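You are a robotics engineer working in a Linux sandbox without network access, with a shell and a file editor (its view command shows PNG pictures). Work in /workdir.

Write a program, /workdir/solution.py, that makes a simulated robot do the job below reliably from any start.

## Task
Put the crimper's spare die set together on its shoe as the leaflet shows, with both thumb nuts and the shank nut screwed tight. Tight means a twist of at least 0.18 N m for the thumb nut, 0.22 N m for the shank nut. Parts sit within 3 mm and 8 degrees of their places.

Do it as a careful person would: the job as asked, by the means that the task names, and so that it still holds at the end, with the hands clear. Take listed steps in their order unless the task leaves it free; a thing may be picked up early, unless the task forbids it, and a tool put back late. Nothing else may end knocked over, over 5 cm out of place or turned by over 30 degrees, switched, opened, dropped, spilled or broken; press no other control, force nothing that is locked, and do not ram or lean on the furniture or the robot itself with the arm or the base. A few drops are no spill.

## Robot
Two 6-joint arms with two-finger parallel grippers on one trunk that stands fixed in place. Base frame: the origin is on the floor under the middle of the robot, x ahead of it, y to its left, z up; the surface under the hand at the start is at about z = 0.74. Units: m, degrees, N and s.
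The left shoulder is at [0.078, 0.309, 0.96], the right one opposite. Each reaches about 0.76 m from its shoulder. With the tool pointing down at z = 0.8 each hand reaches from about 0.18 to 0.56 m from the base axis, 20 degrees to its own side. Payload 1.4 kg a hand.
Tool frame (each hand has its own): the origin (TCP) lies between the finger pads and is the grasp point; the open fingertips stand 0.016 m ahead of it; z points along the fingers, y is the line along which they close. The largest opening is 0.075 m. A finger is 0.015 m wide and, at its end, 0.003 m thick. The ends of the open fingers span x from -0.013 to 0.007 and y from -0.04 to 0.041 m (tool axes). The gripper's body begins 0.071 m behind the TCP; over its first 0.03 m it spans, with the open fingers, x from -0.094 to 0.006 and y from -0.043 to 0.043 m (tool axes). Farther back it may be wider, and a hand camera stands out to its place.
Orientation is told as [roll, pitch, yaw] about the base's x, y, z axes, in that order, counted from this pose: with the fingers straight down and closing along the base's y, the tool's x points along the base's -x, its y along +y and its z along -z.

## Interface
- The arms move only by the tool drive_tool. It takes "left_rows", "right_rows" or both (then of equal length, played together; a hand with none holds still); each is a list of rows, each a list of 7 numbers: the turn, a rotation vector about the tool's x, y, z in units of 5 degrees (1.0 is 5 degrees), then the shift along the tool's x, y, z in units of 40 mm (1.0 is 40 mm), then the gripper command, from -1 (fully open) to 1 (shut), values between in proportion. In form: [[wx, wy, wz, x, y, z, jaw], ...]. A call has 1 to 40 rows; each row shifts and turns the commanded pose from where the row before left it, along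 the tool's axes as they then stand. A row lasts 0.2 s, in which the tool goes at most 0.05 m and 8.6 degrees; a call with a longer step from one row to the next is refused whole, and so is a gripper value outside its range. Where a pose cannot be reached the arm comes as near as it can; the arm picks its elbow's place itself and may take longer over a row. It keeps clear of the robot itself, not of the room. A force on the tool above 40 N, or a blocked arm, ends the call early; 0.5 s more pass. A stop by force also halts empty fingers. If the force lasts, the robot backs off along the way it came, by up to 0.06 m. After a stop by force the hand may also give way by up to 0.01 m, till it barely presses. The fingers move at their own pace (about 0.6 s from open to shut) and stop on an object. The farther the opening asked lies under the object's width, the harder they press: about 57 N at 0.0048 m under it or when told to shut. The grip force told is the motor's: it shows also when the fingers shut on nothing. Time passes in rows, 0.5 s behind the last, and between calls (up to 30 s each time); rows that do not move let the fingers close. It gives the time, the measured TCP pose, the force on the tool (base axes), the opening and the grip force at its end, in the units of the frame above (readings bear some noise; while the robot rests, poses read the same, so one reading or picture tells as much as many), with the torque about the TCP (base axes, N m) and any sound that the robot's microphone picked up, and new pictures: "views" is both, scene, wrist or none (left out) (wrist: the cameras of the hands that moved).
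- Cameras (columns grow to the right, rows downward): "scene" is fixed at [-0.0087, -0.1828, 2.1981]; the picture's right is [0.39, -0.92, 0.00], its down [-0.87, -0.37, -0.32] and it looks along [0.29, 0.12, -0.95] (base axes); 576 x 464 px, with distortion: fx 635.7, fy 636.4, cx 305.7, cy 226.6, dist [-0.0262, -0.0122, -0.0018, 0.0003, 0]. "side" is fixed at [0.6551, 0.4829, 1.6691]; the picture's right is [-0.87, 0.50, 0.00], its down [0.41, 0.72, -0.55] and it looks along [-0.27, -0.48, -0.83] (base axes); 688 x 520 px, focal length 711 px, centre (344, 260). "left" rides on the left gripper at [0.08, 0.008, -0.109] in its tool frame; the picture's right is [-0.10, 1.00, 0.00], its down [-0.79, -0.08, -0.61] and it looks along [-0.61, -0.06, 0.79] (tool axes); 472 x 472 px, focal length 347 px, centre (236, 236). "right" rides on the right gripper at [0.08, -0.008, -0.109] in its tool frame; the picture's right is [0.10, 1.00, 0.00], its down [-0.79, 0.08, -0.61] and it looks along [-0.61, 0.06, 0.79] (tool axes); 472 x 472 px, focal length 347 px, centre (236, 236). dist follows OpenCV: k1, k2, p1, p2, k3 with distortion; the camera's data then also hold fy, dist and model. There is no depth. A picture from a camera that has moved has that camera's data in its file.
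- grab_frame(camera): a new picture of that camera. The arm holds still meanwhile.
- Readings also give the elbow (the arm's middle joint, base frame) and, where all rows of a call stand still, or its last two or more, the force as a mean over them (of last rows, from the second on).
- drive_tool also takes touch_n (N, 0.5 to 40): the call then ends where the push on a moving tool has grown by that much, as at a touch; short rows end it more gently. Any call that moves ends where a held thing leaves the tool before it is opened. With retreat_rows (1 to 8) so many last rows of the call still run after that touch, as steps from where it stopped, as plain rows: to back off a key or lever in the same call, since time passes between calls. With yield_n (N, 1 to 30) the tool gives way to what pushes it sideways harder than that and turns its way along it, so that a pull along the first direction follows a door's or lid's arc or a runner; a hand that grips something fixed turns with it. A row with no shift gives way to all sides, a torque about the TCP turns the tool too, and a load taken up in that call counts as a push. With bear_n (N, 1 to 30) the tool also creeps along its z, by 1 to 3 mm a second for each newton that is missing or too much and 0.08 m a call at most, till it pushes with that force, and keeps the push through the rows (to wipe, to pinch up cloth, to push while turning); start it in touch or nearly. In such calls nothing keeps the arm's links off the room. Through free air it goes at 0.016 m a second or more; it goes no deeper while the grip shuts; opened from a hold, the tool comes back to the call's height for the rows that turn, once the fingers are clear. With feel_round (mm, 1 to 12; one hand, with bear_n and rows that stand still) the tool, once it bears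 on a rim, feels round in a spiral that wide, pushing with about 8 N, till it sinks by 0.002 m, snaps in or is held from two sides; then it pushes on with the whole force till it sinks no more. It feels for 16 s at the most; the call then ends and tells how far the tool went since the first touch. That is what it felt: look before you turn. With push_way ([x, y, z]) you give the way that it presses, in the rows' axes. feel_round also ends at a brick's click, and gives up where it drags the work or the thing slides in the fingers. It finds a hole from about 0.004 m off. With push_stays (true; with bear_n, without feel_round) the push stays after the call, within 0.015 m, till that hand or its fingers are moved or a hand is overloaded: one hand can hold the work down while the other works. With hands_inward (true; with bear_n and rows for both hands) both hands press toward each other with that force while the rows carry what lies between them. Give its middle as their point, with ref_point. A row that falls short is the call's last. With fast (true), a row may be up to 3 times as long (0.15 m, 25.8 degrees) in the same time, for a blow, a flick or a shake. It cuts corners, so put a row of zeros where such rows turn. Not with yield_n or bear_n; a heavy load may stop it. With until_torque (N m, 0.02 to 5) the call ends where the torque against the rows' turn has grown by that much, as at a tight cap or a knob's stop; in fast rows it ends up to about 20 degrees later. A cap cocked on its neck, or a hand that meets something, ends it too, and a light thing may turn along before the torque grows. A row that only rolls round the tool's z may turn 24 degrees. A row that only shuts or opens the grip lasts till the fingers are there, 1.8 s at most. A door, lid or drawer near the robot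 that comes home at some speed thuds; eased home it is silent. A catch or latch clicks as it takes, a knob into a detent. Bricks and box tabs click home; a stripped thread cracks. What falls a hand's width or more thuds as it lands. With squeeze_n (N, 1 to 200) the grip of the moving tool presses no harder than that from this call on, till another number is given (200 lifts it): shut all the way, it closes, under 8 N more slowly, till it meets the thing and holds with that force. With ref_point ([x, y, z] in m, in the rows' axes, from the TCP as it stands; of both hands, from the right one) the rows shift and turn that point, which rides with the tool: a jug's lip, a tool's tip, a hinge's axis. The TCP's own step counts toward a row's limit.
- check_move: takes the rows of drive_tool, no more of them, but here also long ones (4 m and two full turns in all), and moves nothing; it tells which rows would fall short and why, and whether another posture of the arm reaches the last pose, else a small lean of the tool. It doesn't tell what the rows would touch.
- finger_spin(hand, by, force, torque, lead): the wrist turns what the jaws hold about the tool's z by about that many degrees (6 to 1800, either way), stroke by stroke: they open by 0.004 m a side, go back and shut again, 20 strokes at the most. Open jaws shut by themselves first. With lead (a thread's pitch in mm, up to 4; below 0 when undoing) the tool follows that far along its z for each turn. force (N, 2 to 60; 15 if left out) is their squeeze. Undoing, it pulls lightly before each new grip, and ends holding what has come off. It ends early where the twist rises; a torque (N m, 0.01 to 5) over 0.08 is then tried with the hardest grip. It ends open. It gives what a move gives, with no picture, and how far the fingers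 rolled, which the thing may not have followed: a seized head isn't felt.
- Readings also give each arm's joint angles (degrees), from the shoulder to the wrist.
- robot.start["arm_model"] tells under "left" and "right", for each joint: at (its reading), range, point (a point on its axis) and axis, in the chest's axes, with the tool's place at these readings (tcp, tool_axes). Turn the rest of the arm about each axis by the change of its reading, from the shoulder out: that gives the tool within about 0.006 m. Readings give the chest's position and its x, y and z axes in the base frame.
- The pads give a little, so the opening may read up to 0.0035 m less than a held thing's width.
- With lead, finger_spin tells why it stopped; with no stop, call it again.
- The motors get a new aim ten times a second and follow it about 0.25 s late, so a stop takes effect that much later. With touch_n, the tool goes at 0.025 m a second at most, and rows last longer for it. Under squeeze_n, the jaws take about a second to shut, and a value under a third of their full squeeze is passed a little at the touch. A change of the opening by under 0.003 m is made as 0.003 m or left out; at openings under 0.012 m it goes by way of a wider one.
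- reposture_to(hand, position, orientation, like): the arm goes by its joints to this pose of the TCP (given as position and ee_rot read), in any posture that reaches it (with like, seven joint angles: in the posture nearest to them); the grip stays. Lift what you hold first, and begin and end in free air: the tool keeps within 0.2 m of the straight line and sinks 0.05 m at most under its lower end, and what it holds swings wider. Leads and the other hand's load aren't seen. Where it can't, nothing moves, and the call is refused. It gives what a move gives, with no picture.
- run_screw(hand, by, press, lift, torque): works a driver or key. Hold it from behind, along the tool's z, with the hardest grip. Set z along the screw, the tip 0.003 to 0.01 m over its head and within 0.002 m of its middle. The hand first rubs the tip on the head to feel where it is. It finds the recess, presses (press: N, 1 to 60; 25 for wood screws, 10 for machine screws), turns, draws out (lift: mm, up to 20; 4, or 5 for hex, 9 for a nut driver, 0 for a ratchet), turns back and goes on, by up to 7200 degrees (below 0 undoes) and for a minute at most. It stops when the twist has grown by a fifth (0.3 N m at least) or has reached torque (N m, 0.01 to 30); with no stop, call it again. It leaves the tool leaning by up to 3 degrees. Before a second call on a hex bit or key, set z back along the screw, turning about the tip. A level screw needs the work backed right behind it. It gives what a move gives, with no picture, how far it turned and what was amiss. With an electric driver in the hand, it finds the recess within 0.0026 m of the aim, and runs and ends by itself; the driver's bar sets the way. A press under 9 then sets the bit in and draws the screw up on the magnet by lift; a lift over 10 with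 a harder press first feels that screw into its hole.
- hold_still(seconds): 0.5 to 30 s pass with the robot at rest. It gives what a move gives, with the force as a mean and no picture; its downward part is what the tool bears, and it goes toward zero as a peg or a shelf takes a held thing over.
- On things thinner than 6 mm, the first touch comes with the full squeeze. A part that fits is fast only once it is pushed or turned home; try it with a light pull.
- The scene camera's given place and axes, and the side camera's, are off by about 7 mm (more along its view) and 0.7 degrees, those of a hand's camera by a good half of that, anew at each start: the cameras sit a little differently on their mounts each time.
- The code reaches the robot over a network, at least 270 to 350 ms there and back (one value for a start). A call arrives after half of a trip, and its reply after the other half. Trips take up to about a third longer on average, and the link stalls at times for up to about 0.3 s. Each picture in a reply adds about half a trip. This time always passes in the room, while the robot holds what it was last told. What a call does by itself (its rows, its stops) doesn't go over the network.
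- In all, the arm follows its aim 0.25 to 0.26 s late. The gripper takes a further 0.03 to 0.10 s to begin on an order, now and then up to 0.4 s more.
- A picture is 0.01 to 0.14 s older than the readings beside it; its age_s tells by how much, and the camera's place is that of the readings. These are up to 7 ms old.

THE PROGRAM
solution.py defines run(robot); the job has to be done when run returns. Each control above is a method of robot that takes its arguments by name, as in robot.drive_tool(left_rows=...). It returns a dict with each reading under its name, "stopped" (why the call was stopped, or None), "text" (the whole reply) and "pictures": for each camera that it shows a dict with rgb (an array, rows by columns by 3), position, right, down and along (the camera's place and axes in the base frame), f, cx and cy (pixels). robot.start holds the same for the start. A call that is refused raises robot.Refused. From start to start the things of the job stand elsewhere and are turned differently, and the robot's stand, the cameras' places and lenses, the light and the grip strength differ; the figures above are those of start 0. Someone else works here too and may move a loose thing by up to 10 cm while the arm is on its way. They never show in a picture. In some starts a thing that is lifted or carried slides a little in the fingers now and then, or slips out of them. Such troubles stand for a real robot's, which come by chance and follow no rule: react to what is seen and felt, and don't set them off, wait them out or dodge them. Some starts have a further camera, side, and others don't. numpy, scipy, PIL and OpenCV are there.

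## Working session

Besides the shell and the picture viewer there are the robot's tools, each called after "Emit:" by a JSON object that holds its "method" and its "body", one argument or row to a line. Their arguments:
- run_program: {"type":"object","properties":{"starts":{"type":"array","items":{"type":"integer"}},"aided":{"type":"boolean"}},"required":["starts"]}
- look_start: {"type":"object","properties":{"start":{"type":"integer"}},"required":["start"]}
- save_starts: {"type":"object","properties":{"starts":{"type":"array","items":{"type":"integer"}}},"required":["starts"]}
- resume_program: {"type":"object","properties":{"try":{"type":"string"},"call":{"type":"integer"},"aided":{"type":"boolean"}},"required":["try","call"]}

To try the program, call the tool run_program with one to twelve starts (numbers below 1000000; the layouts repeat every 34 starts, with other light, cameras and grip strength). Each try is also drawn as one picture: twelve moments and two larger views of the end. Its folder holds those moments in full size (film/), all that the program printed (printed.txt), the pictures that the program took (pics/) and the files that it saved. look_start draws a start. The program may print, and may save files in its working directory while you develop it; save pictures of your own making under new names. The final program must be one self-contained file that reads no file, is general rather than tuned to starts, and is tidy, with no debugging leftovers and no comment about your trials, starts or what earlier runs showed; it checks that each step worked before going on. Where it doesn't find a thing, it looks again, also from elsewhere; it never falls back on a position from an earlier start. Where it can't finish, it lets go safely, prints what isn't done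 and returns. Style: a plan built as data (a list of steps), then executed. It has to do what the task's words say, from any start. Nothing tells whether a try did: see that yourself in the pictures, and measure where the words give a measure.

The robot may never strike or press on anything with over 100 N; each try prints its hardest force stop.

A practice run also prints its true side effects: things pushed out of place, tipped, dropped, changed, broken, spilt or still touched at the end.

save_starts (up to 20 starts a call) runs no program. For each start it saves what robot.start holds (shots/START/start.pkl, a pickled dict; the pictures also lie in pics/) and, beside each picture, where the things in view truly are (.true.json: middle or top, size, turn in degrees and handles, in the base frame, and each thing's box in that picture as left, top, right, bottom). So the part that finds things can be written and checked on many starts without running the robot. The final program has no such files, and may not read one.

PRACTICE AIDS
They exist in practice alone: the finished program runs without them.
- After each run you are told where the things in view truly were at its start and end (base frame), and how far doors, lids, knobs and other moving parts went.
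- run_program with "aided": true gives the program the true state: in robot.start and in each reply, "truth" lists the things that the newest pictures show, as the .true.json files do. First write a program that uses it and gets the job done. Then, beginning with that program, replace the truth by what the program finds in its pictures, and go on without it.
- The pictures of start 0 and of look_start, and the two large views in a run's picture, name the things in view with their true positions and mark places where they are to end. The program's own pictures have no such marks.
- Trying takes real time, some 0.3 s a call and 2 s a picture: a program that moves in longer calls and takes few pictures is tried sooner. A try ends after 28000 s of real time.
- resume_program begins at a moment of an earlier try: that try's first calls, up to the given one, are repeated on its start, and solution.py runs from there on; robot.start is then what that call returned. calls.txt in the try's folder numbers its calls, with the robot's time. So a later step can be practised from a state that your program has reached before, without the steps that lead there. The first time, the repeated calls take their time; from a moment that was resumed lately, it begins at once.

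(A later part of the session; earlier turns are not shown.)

```bash
cd /workdir && cat tmp/lg.py; python tmp/lg.py 020_29 0 1400 700 | cut -c1-700 | tail -150
```

```text
import sys,re,glob
d=glob.glob('/workdir/runs/%s_start%s'%tuple(sys.argv[1].split('_')))[0]
t=open(d+'/dev.txt').read(); t=re.sub(r"\n   !! call \d+ \w+  \{'stops so far[^}]*\}\n",'',t); t=re.sub(r'\n+','\n',t); t=re.sub(r'\[ +','[',t); t=re.sub(r' +',' ',t)
t=t.replace('; the commanded pose is now the measured one','').replace('; the commanded pose is now the','').replace('(the readings are from after the stop)','')
a,b=(int(sys.argv[2]),int(sys.argv[3])) if len(sys.argv)>3 else (0,10**9); w=int(sys.argv[4]) if len(sys.argv)>4 else 400; n=0
for l in t.split('\n'):
    m=re.match(r'\[(\d+)\]| !! call (\d+)',l)
    if m: n=int(m.group(1) or m.group(2))
    if a<=n<=b: print(l[:w])
z 1.6; end -117.8 0.0 [0.1 9.7 7.1] -0.9; take [-6.2 4.7 5.8]; 
z 1.6; end -118.1 0.0 [-0.7 9.7 7. ] 1.0; take [-7.5 4.9 6. ]; 
z 1.6; end -117.7 0.0 [-1.4 10.6 7. ] 1.0; 
[406] thumb nut tight on the left stud: the thumb nut does not come tight
sits 0.5 1.6 0.6; take [-7.7 7.3 6.2]; 
z 1.5; end -117.1 0.0 [5.4 19.3 0.7] 7.2; take [-7. 5.9 6.2]; 
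z 1.5; end -117.9 0.0 [-1.1 11.3 7. ] 1.0; take [-8.7 6.4 6.1]; 
z 1.5; end -117.5 0.0 [-1.3 11.3 7.2] 6.0; take [-7.8 5.4 6.1]; 
z 1.5; end -117.2 0.0 [7.3 18.6 0.3] 3.0; take [-8. 6.6 5.9]; 
z 1.5; end -117.5 0.0 [-1.1 11.6 7.3] 3.0; take [-9. 7. 6.2]; 
z 1.5; end -117.1 0.0 [6.7 18.8 0.8] 2.2; take [-9.2 6.2 5.9]; 
z 1.4; end -117.0 0.0 [4.6 19.3 1.1] 3.1; take [-8.5 7.1 6. ]; 
z 1.4; end -116.6 0.0 [5.9 18.8 0.8] 4.1; take [-8.2 6.6 6.1]; 
z 1.3; end -116.6 0.0 [3.8 19. 1.5] 4.9; take [-9.7 7.8 5.9]; 
z 1.3; end -116.7 0.0 [6. 18.9 1.2] 7.0; take [-8.2 7.6 6.3]; 
z 1.2; end -116.8 0.0 [3.4 19.2 1.7] 1.8; take [-8.9 8.1 6.2]; 
z 1.2; end -116.2 0.0 [5.2 18.7 1.5] 1.1; take [-8.6 8.3 5.9]; 
z 1.1; end -116.4 0.0 [3. 19. 2.2] 7.0; take [-9.7 8.7 6.3]; 
z 1.1; end -116.3 0.0 [2.8 18.8 2.1] 1.0; take [-8.5 7.9 6. ]; 
z 1.1; end -116.4 0.0 [3.6 18.7 2.4] 6.0; take [-9.9 9.2 6.1]; 
z 1.1; end -116.1 0.0 [4. 18.8 2.2] 3.9; take [-10.8 9.7 6.1]; 
z 1.0; end -116.2 0.0 [1.2 19.2 2.3] 2.0; take [-9.4 9.1 6.1]; 
z 1.0; end -116.0 0.0 [1.9 18.8 2.5] 3.1; take [-9.4 9. 6.1]; 
z 0.9; end -116.4 0.0 [2.3 18.4 3. ] 3.0; take [-9. 9.3 6. ]; 
z 0.9; end -116.3 0.0 [-0.7 19.1 2.4] 1.0; take [-8.7 9.7 5.9]; 
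z 0.8; end -115.7 0.0 [0.1 19.1 2.6] -1.0; take [-10.1 10. 6.1]; 
z 0.8; end -115.9 0.0 [-1. 18.8 2.6] -0.1; take [-10.4 10.5 6.4]; 
z 0.8; end -115.6 0.0 [-0.9 19. 2.7] -1.1; take [-10.5 10.7 6.3]; 
z 0.8; end -115.9 0.0 [-0.8 19.1 3. ] 1.0; 
 !! call 616 drive_tool stopped in row 2 (left hand): the force on the tool passed its limit at 40 N (the readings {'stops so far': '1, the hardest at 40 N'}
[616] thumb nut tight on the left stud: the left arm stopped: stopped in row 2 (left hand): the force on the tool passed its limit at 40 N 
sits 0.7 0.8 0.4; take [-0.5 0.8 -0.3]; 
z 0.9; end -119.9 24.1 [-0.9 -1.1 -0.6] 3.9; take [0. 1.1 0.7]; 
z 0.9; end -119.8 23.8 [-1.7 -2.6 0.6] 2.8; take [0.3 0.5 1.2]; 
z 0.1; end -119.5 24.1 [-1.7 -2.4 0.4] 5.0; take [-2.3 1.9 -0.4]; 
z 0.1; end -119.7 24.1 [-1.4 -2. -0.8] 4.0; take [-0.6 0.1 0.1]; 
z -0.7; end -118.4 24.1 [-0.7 -0.8 -1.3] 12.9; take [-1.6 1. 1.1]; 
z -0.7; end -118.1 24.1 [-0.8 -0.8 -1.3] 12.9; take [-1.6 0.4 0.4]; 
z -0.9; end -118.3 24.1 [-1.2 -1.7 -2.9] 8.9; take [-1.7 0.5 0.7]; 
z -0.9; end -118.1 24.1 [-1.3 -2. -2.1] 9.9; take [-2.2 0.2 0.2]; 
z -0.8; end -118.1 24.1 [-1. -1. -1.9] 13.0; take [-2.2 0.6 0.1]; 
z -0.8; end -117.8 24.1 [-1.1 -1.5 -2.1] 9.0; take [-2.8 0. -0.1]; 
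z -0.9; end -117.7 24.1 [-1.3 -1.7 -4. ] 15.0; take [-3.2 1. -1.2]; 
z -0.9; end -117.7 24.1 [-2. -2.5 -4.2] 12.0; take [-3.7 -0.8 0.3]; 
z -0.9; end -117.7 24.1 [-1.4 -2.3 -3.7] 18.0; take [-2.8 -0.1 -0.3]; 
z -0.9; end -117.2 24.1 [-1.2 -1.8 -3.9] 20.0; take [-3.9 0. -0.9]; 
z -0.9; end -117.3 24.1 [-1.9 -2.7 -3.1] 16.0; take [-3.1 -0.5 -0.2]; 
z -0.9; end -117.5 24.1 [-1.5 -2. -2.5] 21.0; take [-4.2 -1. -0.2]; 
z -0.9; end -117.6 24.1 [-1.6 -2.2 -3.7] 20.0; take [-2.9 -2. -0.4]; 
z -0.9; end -117.3 24.1 [-1.6 -2.1 -2.1] 21.0; take [-2.3 -2.1 0.6]; 
z -0.9; end -117.5 24.1 [-1.6 -2.2 -2.5] 17.0; take [-4.5 -0.5 -0.4]; 
z -0.9; end -117.0 24.1 [-1.7 -2.1 -2.2] 16.0; take [-4.4 -1.5 -0.5]; 
z -1.0; 
 !! call 721 drive_tool stopped in row 16 (left hand): the held thing left the tool {'stops so far': '1, the hardest at 40 N'}
end -20.1 0.0 [-22.6 9. 4.3] 1.3; take [1.8 -1.6 0.3]; 
z -1.1; w 39.1 37.0; w 36.8 40.0; w 34.1 40.0; w 30.9 34.0; w 27.2 31.0; w 24.1 24.9; w 20.3 13.9; w 16.8 8.9; w 14.3 14.0; w 12.4 27.0; w 10.4 43.0; w 7.7 44.1; sits 0.7 -1.2 0.3; 
[742] done: thumb nut tight on the left stud
sits 102.7 -34.7 0.4; 
[746] t=2094 PICK thumb nut left direct tilt 20 cost 1.7 opening 42.6; 
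[761] place direct cost 0.9 drop 4.5 width 24.1 slid [4.4 0. -1.3 0.3 1. -0. ]; over [-0.1 -0.5 12.1 -0.2 0. -0.2]; in 0 4.9; sits 0.2 6.0 0.4; take [-0.4 -0.4 -0.3]; 
z 5.9; end -124.5 24.1 [0.2 -0.6 0.1] 2.6; take [-0.4 0.3 0.9]; 
z 5.9; end -124.5 23.8 [-0.1 -0.7 0.1] 3.2; take [-0. 0. 0.1]; 
z 5.1; end -124.9 24.1 [-0.4 -1.2 3.3] 1.9; take [0.1 -0. -0.1]; 
z 5.1; end -124.9 24.1 [-0.2 -1.2 2.7] 2.8; take [0.7 0.2 -0.4]; 
z 4.2; end -124.9 23.8 [-0.8 -2.1 4. ] 2.5; take [-1.3 1.3 0.8]; 
z 4.2; end -124.7 23.5 [0.9 0.6 5.3] 2.4; 
 !! call 807 drive_tool stopped in row 2 (left hand): the held thing left the tool {'stops so far': '1, the hardest at 40 N'}
[807] thumb nut tight on the right stud: the left arm stopped: stopped in row 2 (left hand): the held thing left the tool
sits 0.1 4.2 0.3; take [-0.2 -0.7 0.5]; 
z 3.4; end -124.8 24.1 [-0.4 -0.5 0.7] 3.7; take [-0.6 0.1 0.1]; 
z 3.4; end -124.7 24.5 [0.2 -0.6 0.2] 6.3; take [0.1 0. 0.6]; 
z 2.5; end -124.6 23.8 [-0.5 -1.5 3.8] 4.6; take [0.3 -0.2 1.2]; 
z 2.5; end -124.9 0.0 [-3.7 0.5 7. ] 1.5; take [0.1 -0.9 1.1]; 
z 2.0; end -124.8 1.0 [-1.3 -0.2 7.5] -1.3; take [1.2 -1.4 0.2]; 
z 2.0; end -124.9 0.0 [-2.1 -0.6 7.3] 1.3; take [-0.1 0.2 0.4]; 
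z 2.0; end -125.0 0.7 [-0.4 -0.6 7.7] 5.4; take [0.4 -0.3 0.7]; 
z 2.0; end -124.9 0.0 [1.1 -2.1 8.5] -2.9; take [0.6 -0.7 0.3]; 
z 1.9; end -125.0 0.0 [0.1 -2.3 7.9] 3.0; take [1.5 -1.3 -0.1]; 
z 1.9; end -124.8 0.0 [-1.3 -0.6 8. ] 0.9; take [2.2 -1.8 0.6]; 
z 1.8; end -125.0 0.0 [2.1 -2.6 8.3] 1.1; take [1.6 -1. 0.8]; 
z 1.8; end -125.0 0.0 [0.4 -2.8 8.5] -0.6; take [2.8 -2. 0.6]; 
z 1.8; end -125.0 1.0 [0.1 -1.2 8.1] 3.4; take [4.3 -3. 1.5]; 
z 1.8; end -124.9 0.0 [2. -2.5 9. ] 0.1; take [2.9 -1.8 -0.5]; 
z 1.7; end -124.7 1.0 [1.1 -1.1 10.1] 0.8; take [5.6 -3.8 3.3]; 
z 1.7; end -124.9 0.0 [2.6 -3.4 12. ] 1.4; take [5.4 -4. 3.6]; 
z 1.7; end -124.8 0.0 [3.3 -2.8 10. ] -2.6; take [6. -3.8 6.1]; 
z 1.7; end -124.9 0.0 [2.2 -3.4 11.4] -2.1; take [7.7 -4.9 7.4]; 
z 1.6; end -124.8 0.0 [5. -4.4 14.5] 2.5; take [6.6 -3.7 5.4]; 
z 1.6; end -124.9 0.0 [4.9 -4.3 18.9] -0.4; 
 !! call 946 drive_tool {'left hand out of reach, approached as far as the arm can': 'row 1 (row 1: joint 4 at its end (1 is at the shoulder); short by 0.005 m and 0.0 degrees)', 'stops so far': '1, the hardest at 40 N'}
[946] thumb nut tight on the right stud: the left arm stopped: out of reach
sits 0.4 1.6 0.2; take [-0.5 0.1 -0.3]; 
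z 1.6; end -124.7 24.5 [-0.7 -1.4 -0.1] 3.0; take [0.2 -0.3 0.7]; 
z 1.6; end -124.9 23.8 [-1. -1.6 0.6] 6.5; take [-1.8 2.2 -1.1]; 
z 0.8; end -124.8 23.8 [-0.9 -1.5 0.6] 4.3; take [-0.1 0.8 1.1]; 
z 0.8; end -124.9 23.8 [-0.4 -0.4 3.9] 3.9; take [1.3 0.5 0.1]; 
z -0.1; 
 !! call 978 drive_tool stopped in row 24 (left hand): the torque grew by the amount asked; the commanded pose is {'stops so far': '1, the hardest at 40 N'}
end -79.3 23.8 [0. -1.5 4.8] -1.3; take [-1.4 1. 1.1]; 
z -0.3; w 34.2 26.6; w 31.8 32.2; w 28.9 42.5; w 25.7 31.0; w 22.4 25.4; w 18.9 21.6; w 15.5 18.2; w 12.3 7.9; w 9.4 15.6; w 7.5 27.4; w 5.3 45.3; w 2.7 48.1; sits 0.4 -0.4 0.2; 
[998] done: thumb nut tight on the right stud
sits 352.0 -11.8 1.7; 
[1002] t=2826 PICK stop pin left direct tilt 31 cost 1.6 opening 32.0; 
[1017] place direct cost 3.3 drop 0 width 12.2 slid [-1.3 -0. -0.5 0.2 0. -0.2]; over [0.1 0.2 15.8 0.2 0.1 0.3]; in 0 7.3; in 0 -0.1; sits 0.4 0.1 0.1; 
[1030] done: stop pin in the front hole
sits 106.4 4.4 0.1; 
[1033] t=2871 PICK pillar left direct tilt 0 cost 0.1 opening 34.0; 
[1046] place direct cost 0.0 drop 0 width 15.0 slid [-0.7 0.3 -0. -0.2 0.2 -0.3]; over [-0.2 0.5 20.5 0.1 -0.1 -0.2]; in 0 11.0; in 0 0.7; sits 0.2 -0.5 0.2; 
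[1060] done: pillar in the left hole
sits 336.9 4.2 0.1; 
[1063] t=2916 PICK pillar left direct tilt 20 cost 0.5 opening 34.0; 
[1075] place direct cost 0.3 drop 0 width 15.0 slid [-0.8 -0.1 1.6 0.1 -0.4 -0.2]; over [0. -0.8 24.3 0.1 -0. 0.1]; in 0 14.4; in 0 4.6; in 0 -0.6; sits 0.3 -0.3 0.3; 
[1088] done: pillar in the right hole
sits 141.9 -23.3 0.1; 
[1091] t=2961 PICK spring left direct tilt -0 cost 0.1 opening 44.0; 
[1103] place direct cost 0.1 drop 0 width 25.8 slid [0.8 -0.2 0.7 0.4 1. 0. ]; over [-0.1 0.1 76.4 -0.1 0.1 0. ]; in 0 66.8; in 0 60.0; in 0 52.4; in 0 45.1; in 0 38.3; in 0 30.9; in 0 23.7; in 0 16.5; in 0 9.0; in 0 1.2; in 0 0.8; sits 1.0 1.1 0.7; 
[1124] done: spring over the left pillar
sits 460.1 -24.8 0.3; 
[1127] t=3016 PICK spring left direct tilt 20 cost 0.2 opening 44.0; 
[1139] place direct cost 0.3 drop 0 width 25.2 slid [-1.2 0.7 0.5 -0.5 -1.5 0.2]; 
[1141] spring over the right pillar: the left arm does not reach
in 0 17.9; in 0 6.8; in 0 6.1; in 0 6.1; 
[1152] FOUND spring 0.72/0.72 at [0.344, -0.011, 0.761] tilt 0 sits 109.2 -25.4 0.1; 
[1154] t=3063 PICK spring right direct tilt 10 cost 0.5 opening 44.0; 
[1168] place direct cost 0.5 drop 0 width 24.8 slid [1.1 -0.6 -1.2 0.8 0.8 0.1]; over [-0. -0.7 72.5 -0.3 -0.2 0.1]; in 0 62.5; in 0 53.8; in 0 44.1; in 0 35.3; in 0 27.5; in 0 19.0; in 0 9.1; in 0 2.0; in 0 1.7; in 2 1.7; in 3.5 1.5; sits 0.5 1.2 0.7; 
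[1192] done: spring over the right pillar
sits 168.4 -68.8 2.1; 
[1195] t=3140 PICK punch plate left direct tilt 10 cost 1.4 opening 58.0; 
[1208] place direct cost 0.1 drop 0 width 39.8 slid [-0.3 0.1 -0.1 -0.1 0.1 0.2]; over [-0.4 0.3 30.3 0.6 -0.2 -0.1]; in 0 17.9; in 0 7.5; in 0 0.4; sits 0.6 0.6 0.2; 
[1222] done: punch plate on the pillars
sits 128.5 -52.4 0.1; 
[1225] t=3189 PICK punch left direct tilt 10 cost 0.5 opening 34.0; 
[1238] place direct cost 0.4 drop 0 width 14.6 slid [0.1 0. -0.2 0.1 0.2 0. ]; over [-0. -0.9 43.1 0. -0.2 -0. ]; in 0 36.7; in 0 31.6; in 0 19.7; in 0 9.6; in 0 0.7; sits 0.3 -0.5 0.2; 
[1254] done: punch through the boss
sits 260.3 -63.0 92.0; 
[1257] t=3237 PICK shank nut left direct tilt 52 cost 3.0 opening 52.0; 
[1270] place direct cost 3.5 drop 6 width 33.7 slid [-0.5 -0.1 -0.3 0.3 -0.4 0.3]; over [-0.7 -0.1 20.5 0.3 -0.3 0. ]; in 0 11.4; in 0 5.3; sits 0.2 4.6 0.2; take [-0.4 -0.1 0.9]; 
z 5.4; end -119.4 33.0 [0.8 -0. 0.1] 5.3; take [-0.7 0. -0.2]; 
z 5.4; end -119.5 33.3 [0.8 1.3 -1. ] 3.1; take [-0. -0.4 0.2]; 
z 4.9; end -119.6 34.0 [0.6 0.3 -1.2] 5.1; take [0.7 -0.2 0.5]; 
z 4.9; end -119.3 33.3 [0.5 0.6 -0.8] 5.9; take [0.3 0.3 0.2]; 
z 4.5; end -119.5 32.6 [0.5 -0.4 -0.4] 4.8; take [-0.5 0.1 -0.2]; 
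z 4.5; end -119.2 33.0 [0.8 -0.3 2.4] 3.0; take [-1.5 -1.3 0.1]; 
z 3.1; end -118.0 32.6 [0.6 0.1 2. ] 22.4; take [2.3 0.2 0.7]; 
z 3.1; 
 !! call 1320 drive_tool stopped in row 19 (left hand): the held thing left the tool {'stops so far': '1, the hardest at 40 N'}
end -47.3 10.5 [9.8 -13.4 4.6] 3.5; take [-1.7 0. -0.5]; 
z 2.9; w 38.3 13.1; w 35.5 14.9; w 31.6 2.8; w 29.4 13.5; w 27.5 24.2; w 24.7 30.6; w 22.3 41.6; w 19.8 51.2; w 17.4 54.7; sits 0.8 2.1 0.4; 
[1337] done: shank nut tight on the boss
```

```bash
cd /workdir && python tmp/lg.py 020_29 0 406 400 | cut -c1-400 | head -90
```

```text
[5] FOUND shoe 0.70/0.70 at [0.428, 0.009, 0.762] tilt 0 
[5] FOUND leaflet 0.52/0.56 at [0.685, 0.011, 0.872] tilt 0 
[5] FOUND board 0.92/0.92 at [0.373, -0.253, 0.744] tilt 0 
[5] weak holder 0.68/0.68 at [0.352, 0.231, 0.754] tilt 0 
[5] FOUND holder 0.67/0.67 at [0.352, 0.231, 0.754] tilt 0 
[5] FOUND punch plate 0.80/0.80 at [0.279, -0.036, 0.754] tilt 3 
[5] FOUND rest 0.81/0.81 at [0.518, -0.254, 0.747] tilt 0 
[18] FOUND clamp 0.81/0.81 at [0.261, -0.369, 0.745] tilt 0 
[18] FOUND clamp 0.73/0.74 at [0.431, -0.222, 0.752] tilt 1 
[20] FOUND shank nut 0.63/0.64 at [0.272, -0.161, 0.758] tilt 92 
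[20] FOUND die block 0.71/0.71 at [0.344, -0.049, 0.751] tilt 0 
[22] FOUND thumb nut 0.73/0.73 at [0.538, 0.009, 0.747] tilt 0 
[24] FOUND thumb nut 0.68/0.68 at [0.355, 0.053, 0.747] tilt 0 
[24] FOUND punch 0.66/0.66 at [0.343, 0.099, 0.764] tilt 0 
[27] FOUND pillar 0.80/0.81 at [0.404, 0.273, 0.794] tilt 0 
[27] FOUND pillar 0.77/0.78 at [0.392, 0.183, 0.794] tilt 0 
[29] FOUND spring 0.74/0.74 at [0.495, 0.222, 0.762] tilt 0 
[31] FOUND stop pin 0.72/0.72 at [0.633, 0.279, 0.753] tilt 0 
[35] FOUND spring 0.78/0.78 at [0.486, 0.395, 0.761] tilt 0 sits 115.1 -18.5 66.0; 
[37] t=131 PICK die block left direct tilt 10 cost 0.7 opening 42.0; 
[48] place direct cost 0.8 drop 0 width 23.5 slid [-1.6 0.3 1.6 -0.7 -0.8 -0. ]; over [0.7 0.6 5.6 0.1 -0.2 -0.1]; in 0 -1.5; sits 0.4 -0.9 0.4; 
[63] done: die block in its pocket
sits 268.7 -16.0 11.4; 
[66] t=180 PICK clamp right direct tilt 20 cost 2.0 opening 46.0; 
 !! call 76 drive_tool stopped in row 5 (right hand): the held thing left the tool {}
[76] clamp on the left stud: the right arm stopped: stopped in row 5 (right hand): the held thing left the tool
[82] FOUND clamp 0.72/0.74 at [0.427, -0.224, 0.75] tilt 1 sits 269.6 -18.5 14.7; 
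[84] t=219 PICK clamp right direct tilt 20 cost 2.3 opening 46.0; 
[98] place direct cost 2.0 drop 8 width 27.2 slid [0.8 -0.2 1.2 0.6 -0.4 0.1]; over [0.9 0.5 18.5 -0.4 -0. -0.1]; in 0 8.5; sits 0.3 0.4 0.4; 
[114] done: clamp on the left stud
sits 396.0 -24.2 41.6; 
[117] t=272 PICK clamp right direct tilt 0 cost 7.1 opening 46.0; 
[129] place direct cost 1.5 drop 0 width 27.5 slid [-0.7 0. -0.2 0.1 -0.3 -0.1]; over [-0.5 -0.5 19.6 0.1 0.5 0.2]; in 0 11.7; in 0 5.4; in 0 -0.9; sits 0.8 -0.2 0.1; 
[143] done: clamp on the right stud
sits 86.4 -33.9 0.5; 
[146] t=324 PICK thumb nut left direct tilt -0 cost 0.5 opening 42.6; 
[160] place direct cost 1.0 drop 4.5 width 24.1 slid [2.8 0.1 0.7 0. 0.4 0.1]; over [0.5 0.1 10.1 -0.9 0.5 0.4]; in 0 4.4; sits 0.6 5.0 0.5; take [0.5 5.5 -0.1]; 
z 6.0; end -119.8 23.8 [-2.2 -4.8 -1. ] 4.2; take [0.5 4.8 -1. ]; 
z 6.0; end -119.7 23.5 [-2.3 -4.4 -1.7] 2.0; take [1.7 4.6 0.4]; 
z 5.2; end -120.0 21.4 [-4.6 -8.3 -1.5] 0.8; take [-1.4 5.4 3.9]; 
z 5.2; end -119.2 0.0 [8. 8.6 4.8] -1.0; take [0.5 4.1 -0.8]; 
z 4.7; end -120.3 23.8 [-2.1 -3.8 -2.2] 5.4; take [-2.5 5.5 4.4]; 
z 4.7; end -119.4 0.7 [8. 6.5 5.5] 4.0; take [-0.1 3.6 0.5]; 
z 4.2; end -120.0 23.5 [-1.4 -2.3 -3. ] 1.1; take [-3.2 5.8 4.5]; 
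z 4.2; end -119.0 0.0 [6.5 9.8 5.2] 0.9; take [-0.1 3.9 -0.3]; 
z 3.7; end -120.1 23.5 [-1.6 -2.4 -3.8] 2.4; take [-2.8 6.3 4.7]; 
z 3.7; end -119.0 0.0 [6.4 9.6 5.3] 0.1; take [-0.4 3.5 0.3]; 
z 3.2; end -119.7 23.5 [-1.4 -2.4 -4.5] 2.2; take [-2.5 6.3 4.7]; 
z 3.2; end -119.4 0.0 [6.2 9.9 5.4] -5.0; take [-3.7 4.4 5.5]; 
z 2.8; end -119.1 0.0 [4.7 10.3 6.1] 0.1; take [-5.1 5.2 5.2]; 
z 2.8; end -118.9 0.0 [3.8 10.9 6.1] 4.1; take [-1.7 4. -0.9]; 
z 2.7; end -119.5 24.1 [-1.9 -2.3 -5.4] 1.3; take [-4.8 6.7 5. ]; 
z 2.7; end -118.8 0.0 [5.3 11.4 5.8] 3.0; take [-4.7 5.5 5.6]; 
z 2.2; end -118.7 0.0 [3.3 10.7 6.4] 4.0; take [-4.4 5.4 5.2]; 
z 2.2; end -118.8 0.0 [3.5 11.6 6.5] 3.0; take [-2.6 4.4 -0.4]; 
z 2.2; end -119.4 23.8 [-1.8 -2.3 -6.4] -3.8; take [-5.4 6.9 5. ]; 
z 2.2; end -118.8 0.7 [4.3 8.9 6.1] 3.0; take [-5.1 5.4 5.5]; 
z 1.6; end -118.6 0.0 [2.8 10.9 6.6] 2.9; take [-6.2 4.9 5.7]; 
z 1.6; end -118.8 0.0 [1.1 11.3 6.6] -0.0; take [-5. 4.4 5.8]; 
z 1.6; end -118.4 0.0 [1.4 9.6 6.7] 2.0; take [-6.3 5.2 5.6]; 
z 1.6; end -118.4 0.0 [1.7 10.8 6.8] 7.0; take [-6.6 5.1 5.7]; 
z 1.6; end -118.2 0.0 [1. 10.1 6.6] 1.0; take [-4.8 4.9 5.6]; 
z 1.6; end -118.2 0.0 [0.9 10.6 6.7] -0.1; take [-6.6 5.6 6. ]; 
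z 1.6; end -118.3 0.0 [0.3 10.7 6.8] 2.0; take [-6.8 5.3 6. ]; 
z 1.6; end -118.3 0.0 [0.2 9.4 7. ] 7.1; take [-6.5 4.7 5.9]; 
z 1.6; end -117.8 0.0 [0.1 9.7 7.1] -0.9; take [-6.2 4.7 5.8]; 
z 1.6; end -118.1 0.0 [-0.7 9.7 7. ] 1.0; take [-7.5 4.9 6. ]; 
z 1.6; end -117.7 0.0 [-1.4 10.6 7. ] 1.0; 
[406] thumb nut tight on the left stud: the thumb nut does not come tight
sits 0.5 1.6 0.6; take [-7.7 7.3 6.2]; 
z 1.5; end -117.1 0.0 [5.4 19.3 0.7] 7.2; take [-7. 5.9 6.2]; 
z 1.5; end -117.9 0.0 [-1.1 11.3 7. ] 1.0; take [-8.7 6.4 6.1]; 
z 1.5; end -117.5 0.0 [-1.3 11.3 7.2] 6.0; take [-7.8 5.4 6.1]; 
z 1.5; end -117.2 0.0 [7.3 18.6 0.3] 3.0; take [-8. 6.6 5.9]; 
z 1.5; end -117.5 0.0 [-1.1 11.6 7.3] 3.0; take [-9. 7. 6.2]; 
z 1.5; end -117.1 0.0 [6.7 18.8 0.8] 2.2; take [-9.2 6.2 5.9]; 
z 1.4; end -117.0 0.0 [4.6 19.3 1.1] 3.1; take [-8.5 7.1 6. ]; 
z 1.4; end -116.6 0.0 [5.9 18.8 0.8] 4.1; take [-8.2 6.6 6.1]; 
z 1.3; end -116.6 0.0 [3.8 19. 1.5] 4.9; take [-9.7 7.8 5.9]; 
z 1.3; end -116.7 0.0 [6. 18.9 1.2] 7.0; take [-8.2 7.6 6.3]; 
z 1.2; end -116.8 0.0 [3.4 19.2 1.7] 1.8; take [-8.9 8.1 6.2]; 
z 1.2; end -116.2 0.0 [5.2 18.7 1.5] 1.1; take [-8.6 8.3 5.9]; 
z 1.1; end -116.4 0.0 [3. 19. 2.2] 7.0; take [-9.7 8.7 6.3]; 
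z 1.1; end -116.3 0.0 [2.8 18.8 2.1] 1.0; take [-8.5 7.9 6. ]; 
z 1.1; end -116.4 0.0 [3.6 18.7 2.4] 6.0; take [-9.9 9.2 6.1]; 
z 1.1; end -116.1 0.0 [4. 18.8 2.2] 3.9; take [-10.8 9.7 6.1]; 
z 1.0; end -116.2 0.0 [1.2 19.2 2.3] 2.0; take [-9.4 9.1 6.1]; 
z 1.0; end -116.0 0.0 [1.9 18.8 2.5] 3.1; take [-9.4 9. 6.1]; 
z 0.9; end -116.4 0.0 [2.3 18.4 3. ] 3.0; take [-9. 9.3 6. ]; 
```

```bash
cd /workdir && python tmp/lg.py 020_0 60 900 330 | cut -c1-330 | head -170
```

```text
[65] FOUND die block 0.69/0.69 at [0.337, -0.023, 0.751] tilt 0 sits 122.1 -18.8 51.8; 
[67] t=220 PICK die block right direct tilt -0 cost 1.5 opening 42.0; 
[81] place direct cost 1.3 drop 0 width 23.7 slid [-1.3 -0. -0.5 -0. -0.8 -0.9]; over [0.3 0.4 6. -0.1 -0.2 -0.1]; in 0 -1.4; sits 0.6 -1.3 1.7; 
[97] done: die block in its pocket
sits 179.5 -23.8 14.7; 
[100] t=275 PICK clamp left direct tilt 20 cost 1.8 opening 46.0; 
 !! call 112 drive_tool stopped in row 5 (left hand): the held thing left the tool {}
[112] clamp on the left stud: the left arm stopped: stopped in row 5 (left hand): the held thing left the tool
[118] FOUND clamp 0.82/0.82 at [0.305, -0.147, 0.745] tilt 0 sits 175.0 -24.2 14.1; 
[120] t=318 PICK clamp left direct tilt 20 cost 2.1 opening 46.0; 
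[133] place direct cost 2.3 drop 0 width 27.0 slid [-0.5 -0.1 -0.3 0.5 -0.3 -0.1]; over [0.1 -0.8 19.6 -0. -0.3 0.1]; in 0 8.3; in 0 -0.6; sits 0.5 -0.5 1.1; 
[149] done: clamp on the left stud
sits 221.2 -24.5 16.5; 
[152] t=371 PICK clamp left direct tilt 30 cost 2.1 opening 46.0; 
[165] place direct cost 1.8 drop 8 width 27.4 slid [-0.2 0.1 -0.3 -0.1 0.6 0.1]; over [-0.1 0.2 19.7 0.1 -0.6 -0.4]; in 0 10.8; in 0 2.6; sits 0.6 -0.3 0.1; 
[179] done: clamp on the right stud
sits 100.0 -33.9 0.1; 
[182] t=422 PICK thumb nut right direct tilt -0 cost 0.4 opening 42.6; 
[195] place direct cost 0.6 drop 4.5 width 24.1 slid [3.4 0. 0.9 -0.4 1.4 -0.4]; over [0.4 0. 10.9 0.2 0.1 -0.2]; in 0 5.2; sits 0.5 4.8 0.7; take [-0.7 -0.7 0.8]; 
z 5.8; end -49.7 24.1 [0.1 0.7 -3. ] 6.8; take [-0.6 -0.9 0.6]; 
z 5.8; end -49.6 24.1 [-1. 1.7 -2. ] 6.9; take [-1.2 -0.1 0.5]; 
z 4.9; end -49.7 24.4 [1. -0.6 -3.2] 2.1; take [1.4 1. -0.9]; 
z 4.9; end -49.4 24.1 [0.1 0.8 -2.4] 1.0; take [-0. 0.5 0.8]; 
z 4.1; end -49.4 24.1 [1.3 -0.6 -0.9] 5.0; take [1.3 1.1 1.1]; 
z 4.1; end -49.8 24.4 [0.8 -0.2 -0.1] -0.1; take [0.2 0.5 -0.9]; 
z 3.2; end -49.4 24.1 [1.1 -0.6 -2.4] 5.0; take [0.9 1.3 0.5]; 
z 3.2; end -49.5 23.7 [1. -0.2 -1.9] 5.0; take [0.4 1.7 -1. ]; 
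z 2.3; end -50.0 24.4 [1.7 -1.3 -3.3] -0.0; take [-0.5 -0.2 -1. ]; 
z 2.3; end -49.4 24.1 [0.7 0.5 -2.8] 2.1; take [0.5 1.3 -0.1]; 
z 1.4; end -49.9 23.7 [1.9 -1.6 -2.2] 1.0; take [-0.6 1.7 0. ]; 
z 1.4; end -49.6 24.1 [1.6 -0.6 -2.2] 1.0; take [-0.3 2.1 -0. ]; 
z 0.4; end -49.7 24.4 [1.8 -0.7 -1.9] 4.0; take [-0. 0.9 -1.1]; 
z 0.4; end -47.7 24.4 [-0.4 1.4 -4.1] 21.1; take [0. 1.8 0.3]; 
z -0.1; end -47.4 24.4 [-0.1 1.1 -3.5] 23.1; take [-0.2 1.3 -0.9]; 
z -0.1; end -47.6 24.4 [0.2 1. -4.1] 21.1; take [0.2 2.4 0.9]; 
z -0.3; 
 !! call 294 drive_tool stopped in row 27 (right hand): the held thing left the tool; the commanded pose is now th {}
end -22.9 0.0 [14.9 -4. -7.1] 2.1; take [-0.8 1.3 -0.4]; 
z -0.2; w 108.6 14.9; w 105.7 18.0; w 103.2 25.0; w 100.4 28.0; w 97.9 34.0; w 95.5 43.9; w 92.4 36.1; w 90.2 55.0; w 87.2 55.0; sits 0.2 -0.4 0.6; 
[312] done: thumb nut tight on the left stud
sits 435.6 -34.0 0.3; 
[316] t=826 PICK thumb nut right direct tilt 0 cost 0.4 opening 42.6; 
[329] place direct cost 0.7 drop 4.5 width 24.1 slid [1.2 0. 0.4 0.1 0.7 0.1]; over [0.5 -0.5 11.4 -0.1 0.1 0.2]; in 0 4.1; sits 0.6 5.1 0.3; take [0.1 0.5 0.5]; 
z 5.4; end -59.9 23.7 [0.6 -0.8 -2.1] -0.0; take [-0.5 -1.1 0.8]; 
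z 5.4; end -59.8 24.1 [-0.1 0.4 -2. ] 5.0; take [0.1 -1.3 -0. ]; 
z 4.6; end -59.2 24.4 [-0. 0.1 -2.4] 3.1; take [0. -1.1 0.1]; 
z 4.6; end -59.2 24.1 [-0.5 1. -2.4] 4.1; take [-1.6 -0. -0.2]; 
z 3.8; end -59.2 24.1 [0.6 -0.5 -3.3] 2.0; take [-0.5 -2.3 0.6]; 
z 3.8; end -59.6 24.4 [-0.7 1.3 -2.1] 3.8; take [0.1 -1.2 -0.3]; 
z 3.0; end -59.5 24.1 [-0.2 0.5 -2.4] 3.0; take [0.7 -2.5 -0.5]; 
z 3.0; end -59.3 24.1 [-0.9 1.5 -2.6] 5.0; take [-0.6 -1.7 0.3]; 
z 2.2; end -59.5 24.4 [-0.2 0.5 -3.4] 4.8; take [0.1 -1.6 1. ]; 
z 2.2; end -59.5 24.1 [-0.4 0.6 -1.6] 5.6; take [-1. -1. 1.]; 
z 1.3; end -59.3 23.7 [0.3 -0.2 -2.4] 4.1; take [-0. -2.9 0.4]; 
z 1.3; end -59.0 24.4 [-0.7 1.5 -3. ] 2.3; take [-1.4 -0.5 0.6]; 
z 0.4; end -59.3 24.4 [0.1 -0.3 -3.6] 4.1; take [-2.7 -1.9 -0.1]; 
z 0.4; end -58.2 24.4 [0.4 -0.3 -3.3] 19.1; take [-1.8 -2.3 0.7]; 
z -0.2; end -57.9 24.4 [0.3 -0.8 -3.7] 22.1; take [0.4 -1.5 -0.1]; 
z -0.2; end -58.0 24.4 [-0.1 -1. -3.4] 19.1; take [-1.7 -1.1 1. ]; 
z -0.3; end -58.0 24.4 [0.2 -0.4 -2.5] 23.9; take [-0.8 -1.9 0.6]; 
z -0.3; end -57.5 24.4 [0.3 -0. -2.5] 24.1; take [1.7 -1.2 -0.2]; 
z -0.3; end -57.6 24.1 [0.3 -0.7 -3. ] 25.1; take [-1. -1.7 0.7]; 
z -0.3; end -57.7 24.1 [0.3 -0.7 -2.4] 21.0; take [-0.7 -2.3 0.8]; 
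z -0.3; end -57.6 24.1 [0.3 -0.6 -2.8] 28.0; take [-0.1 -1.3 0.9]; 
z -0.3; end -57.4 24.1 [0.2 -0.4 -2.2] 21.2; take [-1.7 -0.9 -0.3]; 
z -0.3; end -57.5 24.1 [0.2 -0.5 -2.9] 27.9; take [-0.5 -1.4 0.6]; 
z -0.3; end -57.6 24.1 [0.2 -0.4 -2.5] 26.1; take [0.5 -0.3 0.8]; 
z -0.4; end -57.8 24.1 [0.5 -0.4 -2.5] 27.0; take [-0.3 -0.2 1.1]; 
z -0.4; end -57.6 24.1 [0.5 -0.7 -2.1] 30.1; take [0.2 -1.4 0.5]; 
z -0.4; end -57.4 24.1 [0.6 -0.7 -2.1] 37.0; take [0.4 -0.8 -0.2]; 
z -0.4; end -57.2 24.1 [0.7 -0.8 -2.1] 25.1; take [0.5 -0.4 0.3]; 
z -0.4; end -57.6 24.1 [1. -1.3 -2.1] 27.9; take [-0.4 -1.7 -0.1]; 
z -0.4; end -57.7 24.1 [0.9 -1.9 -2.6] 25.9; take [-0.1 -1.2 1. ]; 
z -0.4; end -57.6 23.7 [1.2 -1.8 -2.3] 31.1; 
[500] thumb nut tight on the right stud: the thumb nut does not come tight
sits 0.6 -0.4 0.3; take [-0.3 0.2 -0.5]; 
z -0.5; end -57.8 23.7 [0.9 -1.3 -2.3] 22.2; take [-0.2 -1.3 0.4]; 
z -0.5; end -57.9 23.7 [1.1 -1.7 -2.5] 21.3; take [0.1 -0.7 0.8]; 
z -0.5; end -57.9 23.7 [0.8 -1. -2.7] 16.4; take [0.9 -0.2 0.3]; 
z -0.5; 
 !! call 522 drive_tool stopped in row 22 (right hand): the held thing left the tool; the commanded pose is now th {}
end 1.4 0.0 [-21.4 -1.1 4. ] 0.1; take [3.2 -0.5 0.3]; 
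z -0.5; w 98.2 14.3; w 95.9 17.3; w 93.8 33.9; w 91.5 45.1; w 89.3 57.0; sits 0.6 -0.6 0.3; 
[536] done: thumb nut tight on the right stud
sits 349.2 -10.8 0.1; 
[540] t=1570 PICK stop pin left direct tilt 0 cost 0.5 opening 32.0; 
[553] place direct cost 1.9 drop 0 width 12.2 slid [1.3 0.3 0.1 -0.5 -0.4 -0.1]; over [0.3 0.1 13.7 0.1 -0.1 -0. ]; in 0 11.6; in 0 5.4; in 0 -0.4; sits 0.6 -0.0 0.2; 
[569] done: stop pin in the front hole
sits 128.8 4.4 0.3; 
[572] t=1620 PICK pillar left direct tilt 10 cost 0.1 opening 34.0; 
[584] place direct cost 0.1 drop 0 width 15.2 slid [0.2 0.3 0.2 -0.2 0.2 0. ]; over [-0.2 0.5 18.2 0.1 0.1 -0.1]; in 0 6.4; in 0 -1.1; sits 0.2 -0.6 0.2; 
[598] done: pillar in the left hole
sits 363.3 4.2 0.3; 
[601] t=1664 PICK pillar right direct tilt 40 cost 1.0 opening 34.0; 
[615] place direct cost 1.7 drop 0 width 15.2 slid [0.1 -0. -2. -0.1 0.3 -0. ]; over [-0.6 -0.6 23. -0.2 -0.1 0.2]; in 0 15.2; in 0 6.3; in 0 -1.6; sits 0.0 -0.6 0.2; 
[628] done: pillar in the right hole
sits 73.7 -23.1 0.4; 
[631] t=1724 PICK spring left direct tilt 10 cost 0.5 opening 44.0; 
[643] place direct cost 0.2 drop 0 width 25.2 slid [1.1 0.2 0.1 -0.6 2.2 -0.1]; over [-0.3 -0.1 80.2 -0.1 -0.1 0. ]; in 0 73.1; in 0 70.4; in 0 67.4; in 0 65.5; in 0 64.3; in 2 53.2; in 2 44.2; in 2 32.7; in 2 21.3; in 2 10.4; in 2 1.9; in 2 1.8; in 3.5 1.7; sits 0.6 0.7 1.2; 
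[666] done: spring over the left pillar
sits 385.9 -24.4 0.2; 
[669] t=1805 PICK spring left direct tilt 50 cost 2.1 opening 44.0; 
[673] FORGOT spring; 
[673] spring over the right pillar: the spring is not where it was
[678] FOUND spring 0.64/0.65 at [0.662, 0.169, 0.762] tilt 0 sits 384.8 -25.5 0.1; 
[680] t=1827 PICK spring left direct tilt 50 cost 2.2 opening 44.0; 
[684] FORGOT spring; 
[684] spring over the right pillar: the spring is not where it was
[689] FOUND spring 0.67/0.67 at [0.663, 0.169, 0.761] tilt 0 sits 385.9 -25.6 0.2; 
[691] t=1848 PICK spring left direct tilt 50 cost 2.3 opening 37.0; 
[695] FORGOT spring; 
[695] spring over the right pillar: the spring is not where it was
[700] FOUND spring 0.70/0.70 at [0.662, 0.169, 0.761] tilt 0 sits 384.4 -25.5 0.1; 
[702] t=1868 PICK spring left direct tilt 50 cost 2.8 opening 44.0; 
[709] FORGOT spring; 
[709] spring over the right pillar: the spring is not where it was
[714] FOUND spring 0.70/0.70 at [0.662, 0.169, 0.761] tilt 0 sits 384.4 -25.6 0.1; 
[716] t=1894 PICK spring left direct tilt 50 cost 2.3 opening 37.0; 
[720] FORGOT spring; 
[720] spring over the right pillar: the spring is not where it was
[725] FOUND spring 0.72/0.72 at [0.662, 0.169, 0.761] tilt 0 sits 384.7 -25.7 0.0; 
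[727] t=1915 PICK spring left direct tilt 50 cost 3.4 opening 44.0; 
[731] FORGOT spring; 
[731] spring over the right pillar: the spring is not where it was
[736] FOUND spring 0.69/0.69 at [0.662, 0.168, 0.761] tilt 0 sits 385.4 -25.6 0.2; 
[738] t=1934 PICK spring left direct tilt 50 cost 2.7 opening 44.0; 
[745] FORGOT spring; 
[745] spring over the right pillar: the spring is not where it was
[750] FOUND spring 0.66/0.66 at [0.662, 0.169, 0.761] tilt 0 sits 384.4 -25.5 0.1; 
[752] t=1957 PICK spring left direct tilt 50 cost 3.5 opening 44.0; 
[756] FORGOT spring; 
[756] spring over the right pillar: the spring is not where it was
[761] FOUND spring 0.69/0.70 at [0.662, 0.169, 0.761] tilt 0 sits 385.3 -25.7 0.2; 
[763] t=1977 PICK spring left direct tilt 50 cost 3.5 opening 33.0; 
[770] FORGOT spring; 
[770] spring over the right pillar: the spring is not where it was
[775] FOUND spring 0.68/0.69 at [0.661, 0.17, 0.761] tilt 0 sits 384.3 -25.5 0.1; 
[777] t=2000 PICK spring left direct tilt 50 cost 2.7 opening 44.0; 
[781] FORGOT spring; 
[781] spring over the right pillar: the spring is not where it was
[786] FOUND spring 0.71/0.71 at [0.661, 0.17, 0.761] tilt 0 sits 384.8 -25.7 0.1; 
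[788] t=2022 PICK spring left direct tilt 50 cost 2.7 opening 44.0; 
[792] FORGOT spring; 
[792] spring over the right pillar: the spring is not where it was
[797] FOUND spring 0.75/0.75 at [0.661, 0.17, 0.761] tilt 0 sits 385.4 -25.6 0.1; 
[799] t=2042 PICK spring left direct tilt 50 cost 2.7 opening 44.0; 
[803] FORGOT spring; 
[803] spring over the right pillar: the spring is not where it was
[803] Stopped, because the spring is not where it was. Not done: spring over the right pillar; punch plate on the pillars; punch through the boss; shank nut tight on the boss.
```

```bash
cd /workdir && ls runs/020_start29 | grep -v ov_ ; ls runs | tail -30; cat src/runs.py; cat parts/10_geometry.py; sed -n 1,5p runs/020_start29/calls.txt; sed -n 160,200p runs/020_start29/calls.txt | cut -c1-200
```

```text
calls.txt
dev.txt
film
film.png
log.pkl
pics
printed.txt
prof
snaps.pkl
solution.py
006_start8
007_start0
008_start0
008_start29
008_start8
009_start0
010_start0
011_start0
012_start0
013_start0
014_start0
015_start0
016_start0
017_start0
018_start0
018_start2
019_start1
019_start13
019_start21
019_start22
019_start27
019_start29
019_start31
019_start33
019_start4
019_start5
019_start6
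019_start8
020_start0
020_start29
import glob, json, pickle, sys, cv2, numpy as np
sys.path.insert(0,'/workdir/src')
from core import *
def folder(run): return glob.glob('/workdir/runs/%s*'%run)[0] if '_' not in run else '/workdir/runs/%s_start%s'%tuple(run.split('_'))
def stream(path):
    f=open(path,'rb'); out=[]
    while True:
        try: out.append(pickle.load(f))
        except EOFError: return out
def log(run): return stream(folder(run)+'/log.pkl')
def load(run):
    d=folder(run); snaps=stream(d+'/snaps.pkl')
    if isinstance(snaps[0],list): snaps=snaps[0]
    files=sorted([f for f in glob.glob(d+'/pics/*.png') if not f.split('/')[-1].startswith('000_')],key=lambda f:int(f.split('/')[-1].split('_')[0]))
    calls=[n for n,c in enumerate(log(run)) if c[0]=='grab_frame']; byn=dict(zip(calls,files)); out={}
    for s in snaps:
        if s['n'] in byn: s['file']=byn[s['n']]; out[s['n']]=s
    return out
def picture(s):
    j=json.load(open(s['file'][:-4]+'.json')); j['rgb']=cv2.imread(s['file'])[...,::-1].copy()
    p=Picture(j)
    if s['side'] in('left','right'): p.free=~p.silhouette(fingers_shape(s['width']),invert(s['mount']),2)
    return p
"""Put the crimper's die set together on its shoe.

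The hand cameras measure every part by fitting its edges.  One Kalman filter holds those
measurements together with the errors of the arms' readings.  A planner picks hands and grips
(setting a part down in between where it has to be turned over or passed on), and each step of
PLAN is checked in a picture before the next begins.
"""
import heapq
import itertools
from dataclasses import dataclass, field
from functools import cached_property

import cv2
import numpy as np
from scipy.spatial import ConvexHull
from scipy.spatial.transform import Rotation

MM = 0.001
DEG = np.pi / 180
TABLE = 0.74
X, Y, Z = np.eye(3)
CHANCE = np.random.default_rng(0)


class Trouble(Exception):
    """Something did not go as meant; the step may be tried anew."""


class Lost(Trouble):
    """A part is nowhere to be seen, so it is of no use to try again."""


class Blocked(Trouble):
    """A part cannot be taken from where it lies."""


# ------------------------------------------------------------------ geometry

def rotation(vector):
    return cv2.Rodrigues(np.asarray(vector, float))[0]


def pose(R=np.eye(3), p=(0, 0, 0)):
    T = np.eye(4)
    T[:3, :3], T[:3, 3] = R, p
    return T


def turned(axis, degrees):
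    return pose(rotation(axis * degrees * DEG))


def shifted(x=0.0, y=0.0, z=0.0):
    return pose(p=(x, y, z))


def invert(T):
    return pose(T[:3, :3].T, -T[:3, :3].T @ T[:3, 3])


def apply(T, points):
    return points @ T[:3, :3].T + T[:3, 3]


def nudge(T, step):
    """T shifted by step[:3] and turned about its own origin by step[3:]."""
    return pose(rotation(step[3:]) @ T[:3, :3], T[:3, 3] + step[:3])


def gap(A, B):
    """The step that nudges B onto A."""
    return np.r_[A[:3, 3] - B[:3, 3], Rotation.from_matrix(A[:3, :3] @ B[:3, :3].T).as_rotvec()]


def skew(v):
    return np.array([[0, -v[2], v[1]], [v[2], 0, -v[0]], [-v[1], v[0], 0]])


def length(v):
    return float(np.linalg.norm(v))


def spread(mm, degrees):
    """Covariance of a pose from its standard deviations."""
    return np.diag(np.r_[np.broadcast_to(mm, 3) * MM, np.broadcast_to(degrees, 3) * DEG] ** 2)


def twice(R):
    """R acting on both halves of a step."""
    return np.kron(np.eye(2), R)


def recast(covariance, R=np.eye(3), lever=np.zeros(3)):
    """The covariance of a pose in turned axes, and for an origin that lies further out by lever."""
    A = twice(R) @ np.block([[np.eye(3), -skew(lever)], [np.zeros((3, 3)), np.eye(3)]])
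    return A @ covariance @ A.T


def raised(T, mm):
    return shifted(z=mm * MM) @ T


# ------------------------------------------------------------------ kinematics

FINGERS_DOWN = np.diag([-1.0, 1.0, -1.0])
ARM_BASE = {"left": np.array([0.06, 0.3, 0.96]), "right": np.array([0.06, -0.3, 0.96])}
SHOULDER, UPPER_ARM, FOREARM, WRIST_LINK, ELBOW_KINK = 0.02, 0.264, 0.25224, 0.074, 13.761 * DEG
WRIST_TO_TOOL = np.array([0.0442, 0.0, 0.1663])
JOINT_LOW = np.array([-100, -40, 15, -88, -88, -118]) * DEG
JOINT_HIGH = np.array([100, 118, 152, 88, 88, 118]) * DEG


def tool_axes(heading, tilt):
    """The tool facing along heading, with its fingers swung forward by tilt (degrees)."""
    return rotation(Z * heading * DEG) @ rotation(-Y * tilt * DEG) @ FINGERS_DOWN


def chain(side, q):
    """The tool's pose, and a point on and the direction of each joint's axis."""
    swing = rotation(Z * q[0])
    slopes = np.cumsum([q[1], q[2] - ELBOW_KINK, q[3] + ELBOW_KINK])
    links = np.c_[np.sin(slopes), np.zeros(3), np.cos(slopes)] * [[UPPER_ARM], [FOREARM], [WRIST_LINK]]
    points = ARM_BASE[side] + np.cumsum([np.zeros(3), X * SHOULDER, *links, np.zeros(3)], axis=0) @ swing.T
    wrist = swing @ rotation(Y * (slopes[2] - np.pi))
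    R = wrist @ rotation(X * q[4]) @ FINGERS_DOWN @ rotation(Z * q[5])
    axes = np.array([Z, swing[:, 1], swing[:, 1], swing[:, 1], wrist[:, 0], R[:, 2]])
    return pose(R, points[5] + R @ WRIST_TO_TOOL), points, axes


def forward(side, q):
    return chain(side, q)[0]


def inverse(side, T):
    """Joint angles that put the tool at T, or None if it is too far."""
    wrist = T[:3, 3] - T[:3, :3] @ WRIST_TO_TOOL - ARM_BASE[side]
    swing = np.arctan2(wrist[1], wrist[0])
    R = rotation(-Z * swing) @ T[:3, :3]
    lean = np.arcsin(np.clip(R[1, 2], -1, 1))
    slope = np.pi + np.arctan2(-R[0, 2], -R[2, 2])
    out = np.hypot(wrist[0], wrist[1]) - SHOULDER - WRIST_LINK * np.sin(slope)
    up = wrist[2] - WRIST_LINK * np.cos(slope)
    cosine = (out ** 2 + up ** 2 - UPPER_ARM ** 2 - FOREARM ** 2) / (2 * UPPER_ARM * FOREARM)
    if abs(cosine) > 1:
        return None
    bend = np.arccos(cosine)
    shoulder = np.arctan2(out, up) - np.arctan2(FOREARM * np.sin(bend), UPPER_ARM + FOREARM * cosine)
    elbow = bend + ELBOW_KINK
    return np.array([swing, shoulder, elbow, slope - shoulder - elbow, lean, np.arctan2(R[1, 0], R[1, 1])])
1 0.9 s reposture_to
2 4.4 s drive_tool
3 5.5 s reposture_to
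4 9.8 s drive_tool
5 10.1 s grab_frame
160 357.4 s grab_frame
161 360.2 s drive_tool
162 360.4 s grab_frame
163 362.7 s drive_tool
164 363.0 s grab_frame
165 364.8 s drive_tool
166 366.0 s drive_tool
167 366.3 s grab_frame
168 368.4 s drive_tool
169 369.6 s drive_tool
170 371.0 s drive_tool
171 372.8 s drive_tool
172 374.6 s drive_tool
173 374.9 s grab_frame
174 381.0 s drive_tool
175 382.4 s drive_tool
176 382.7 s grab_frame
177 385.0 s drive_tool
178 386.2 s drive_tool
179 394.2 s drive_tool
180 401.4 s drive_tool
181 402.9 s drive_tool
182 404.3 s drive_tool
183 411.9 s drive_tool
184 418.9 s drive_tool
185 420.3 s drive_tool
186 420.6 s grab_frame
187 422.9 s drive_tool
188 432.0 s drive_tool
189 439.1 s drive_tool
190 440.5 s drive_tool
191 441.9 s drive_tool
192 443.1 s drive_tool
193 444.3 s drive_tool
194 445.5 s drive_tool
195 446.7 s drive_tool
196 455.1 s drive_tool
197 462.1 s drive_tool
198 463.5 s drive_tool
199 463.8 s grab_frame
200 466.0 s drive_tool
```

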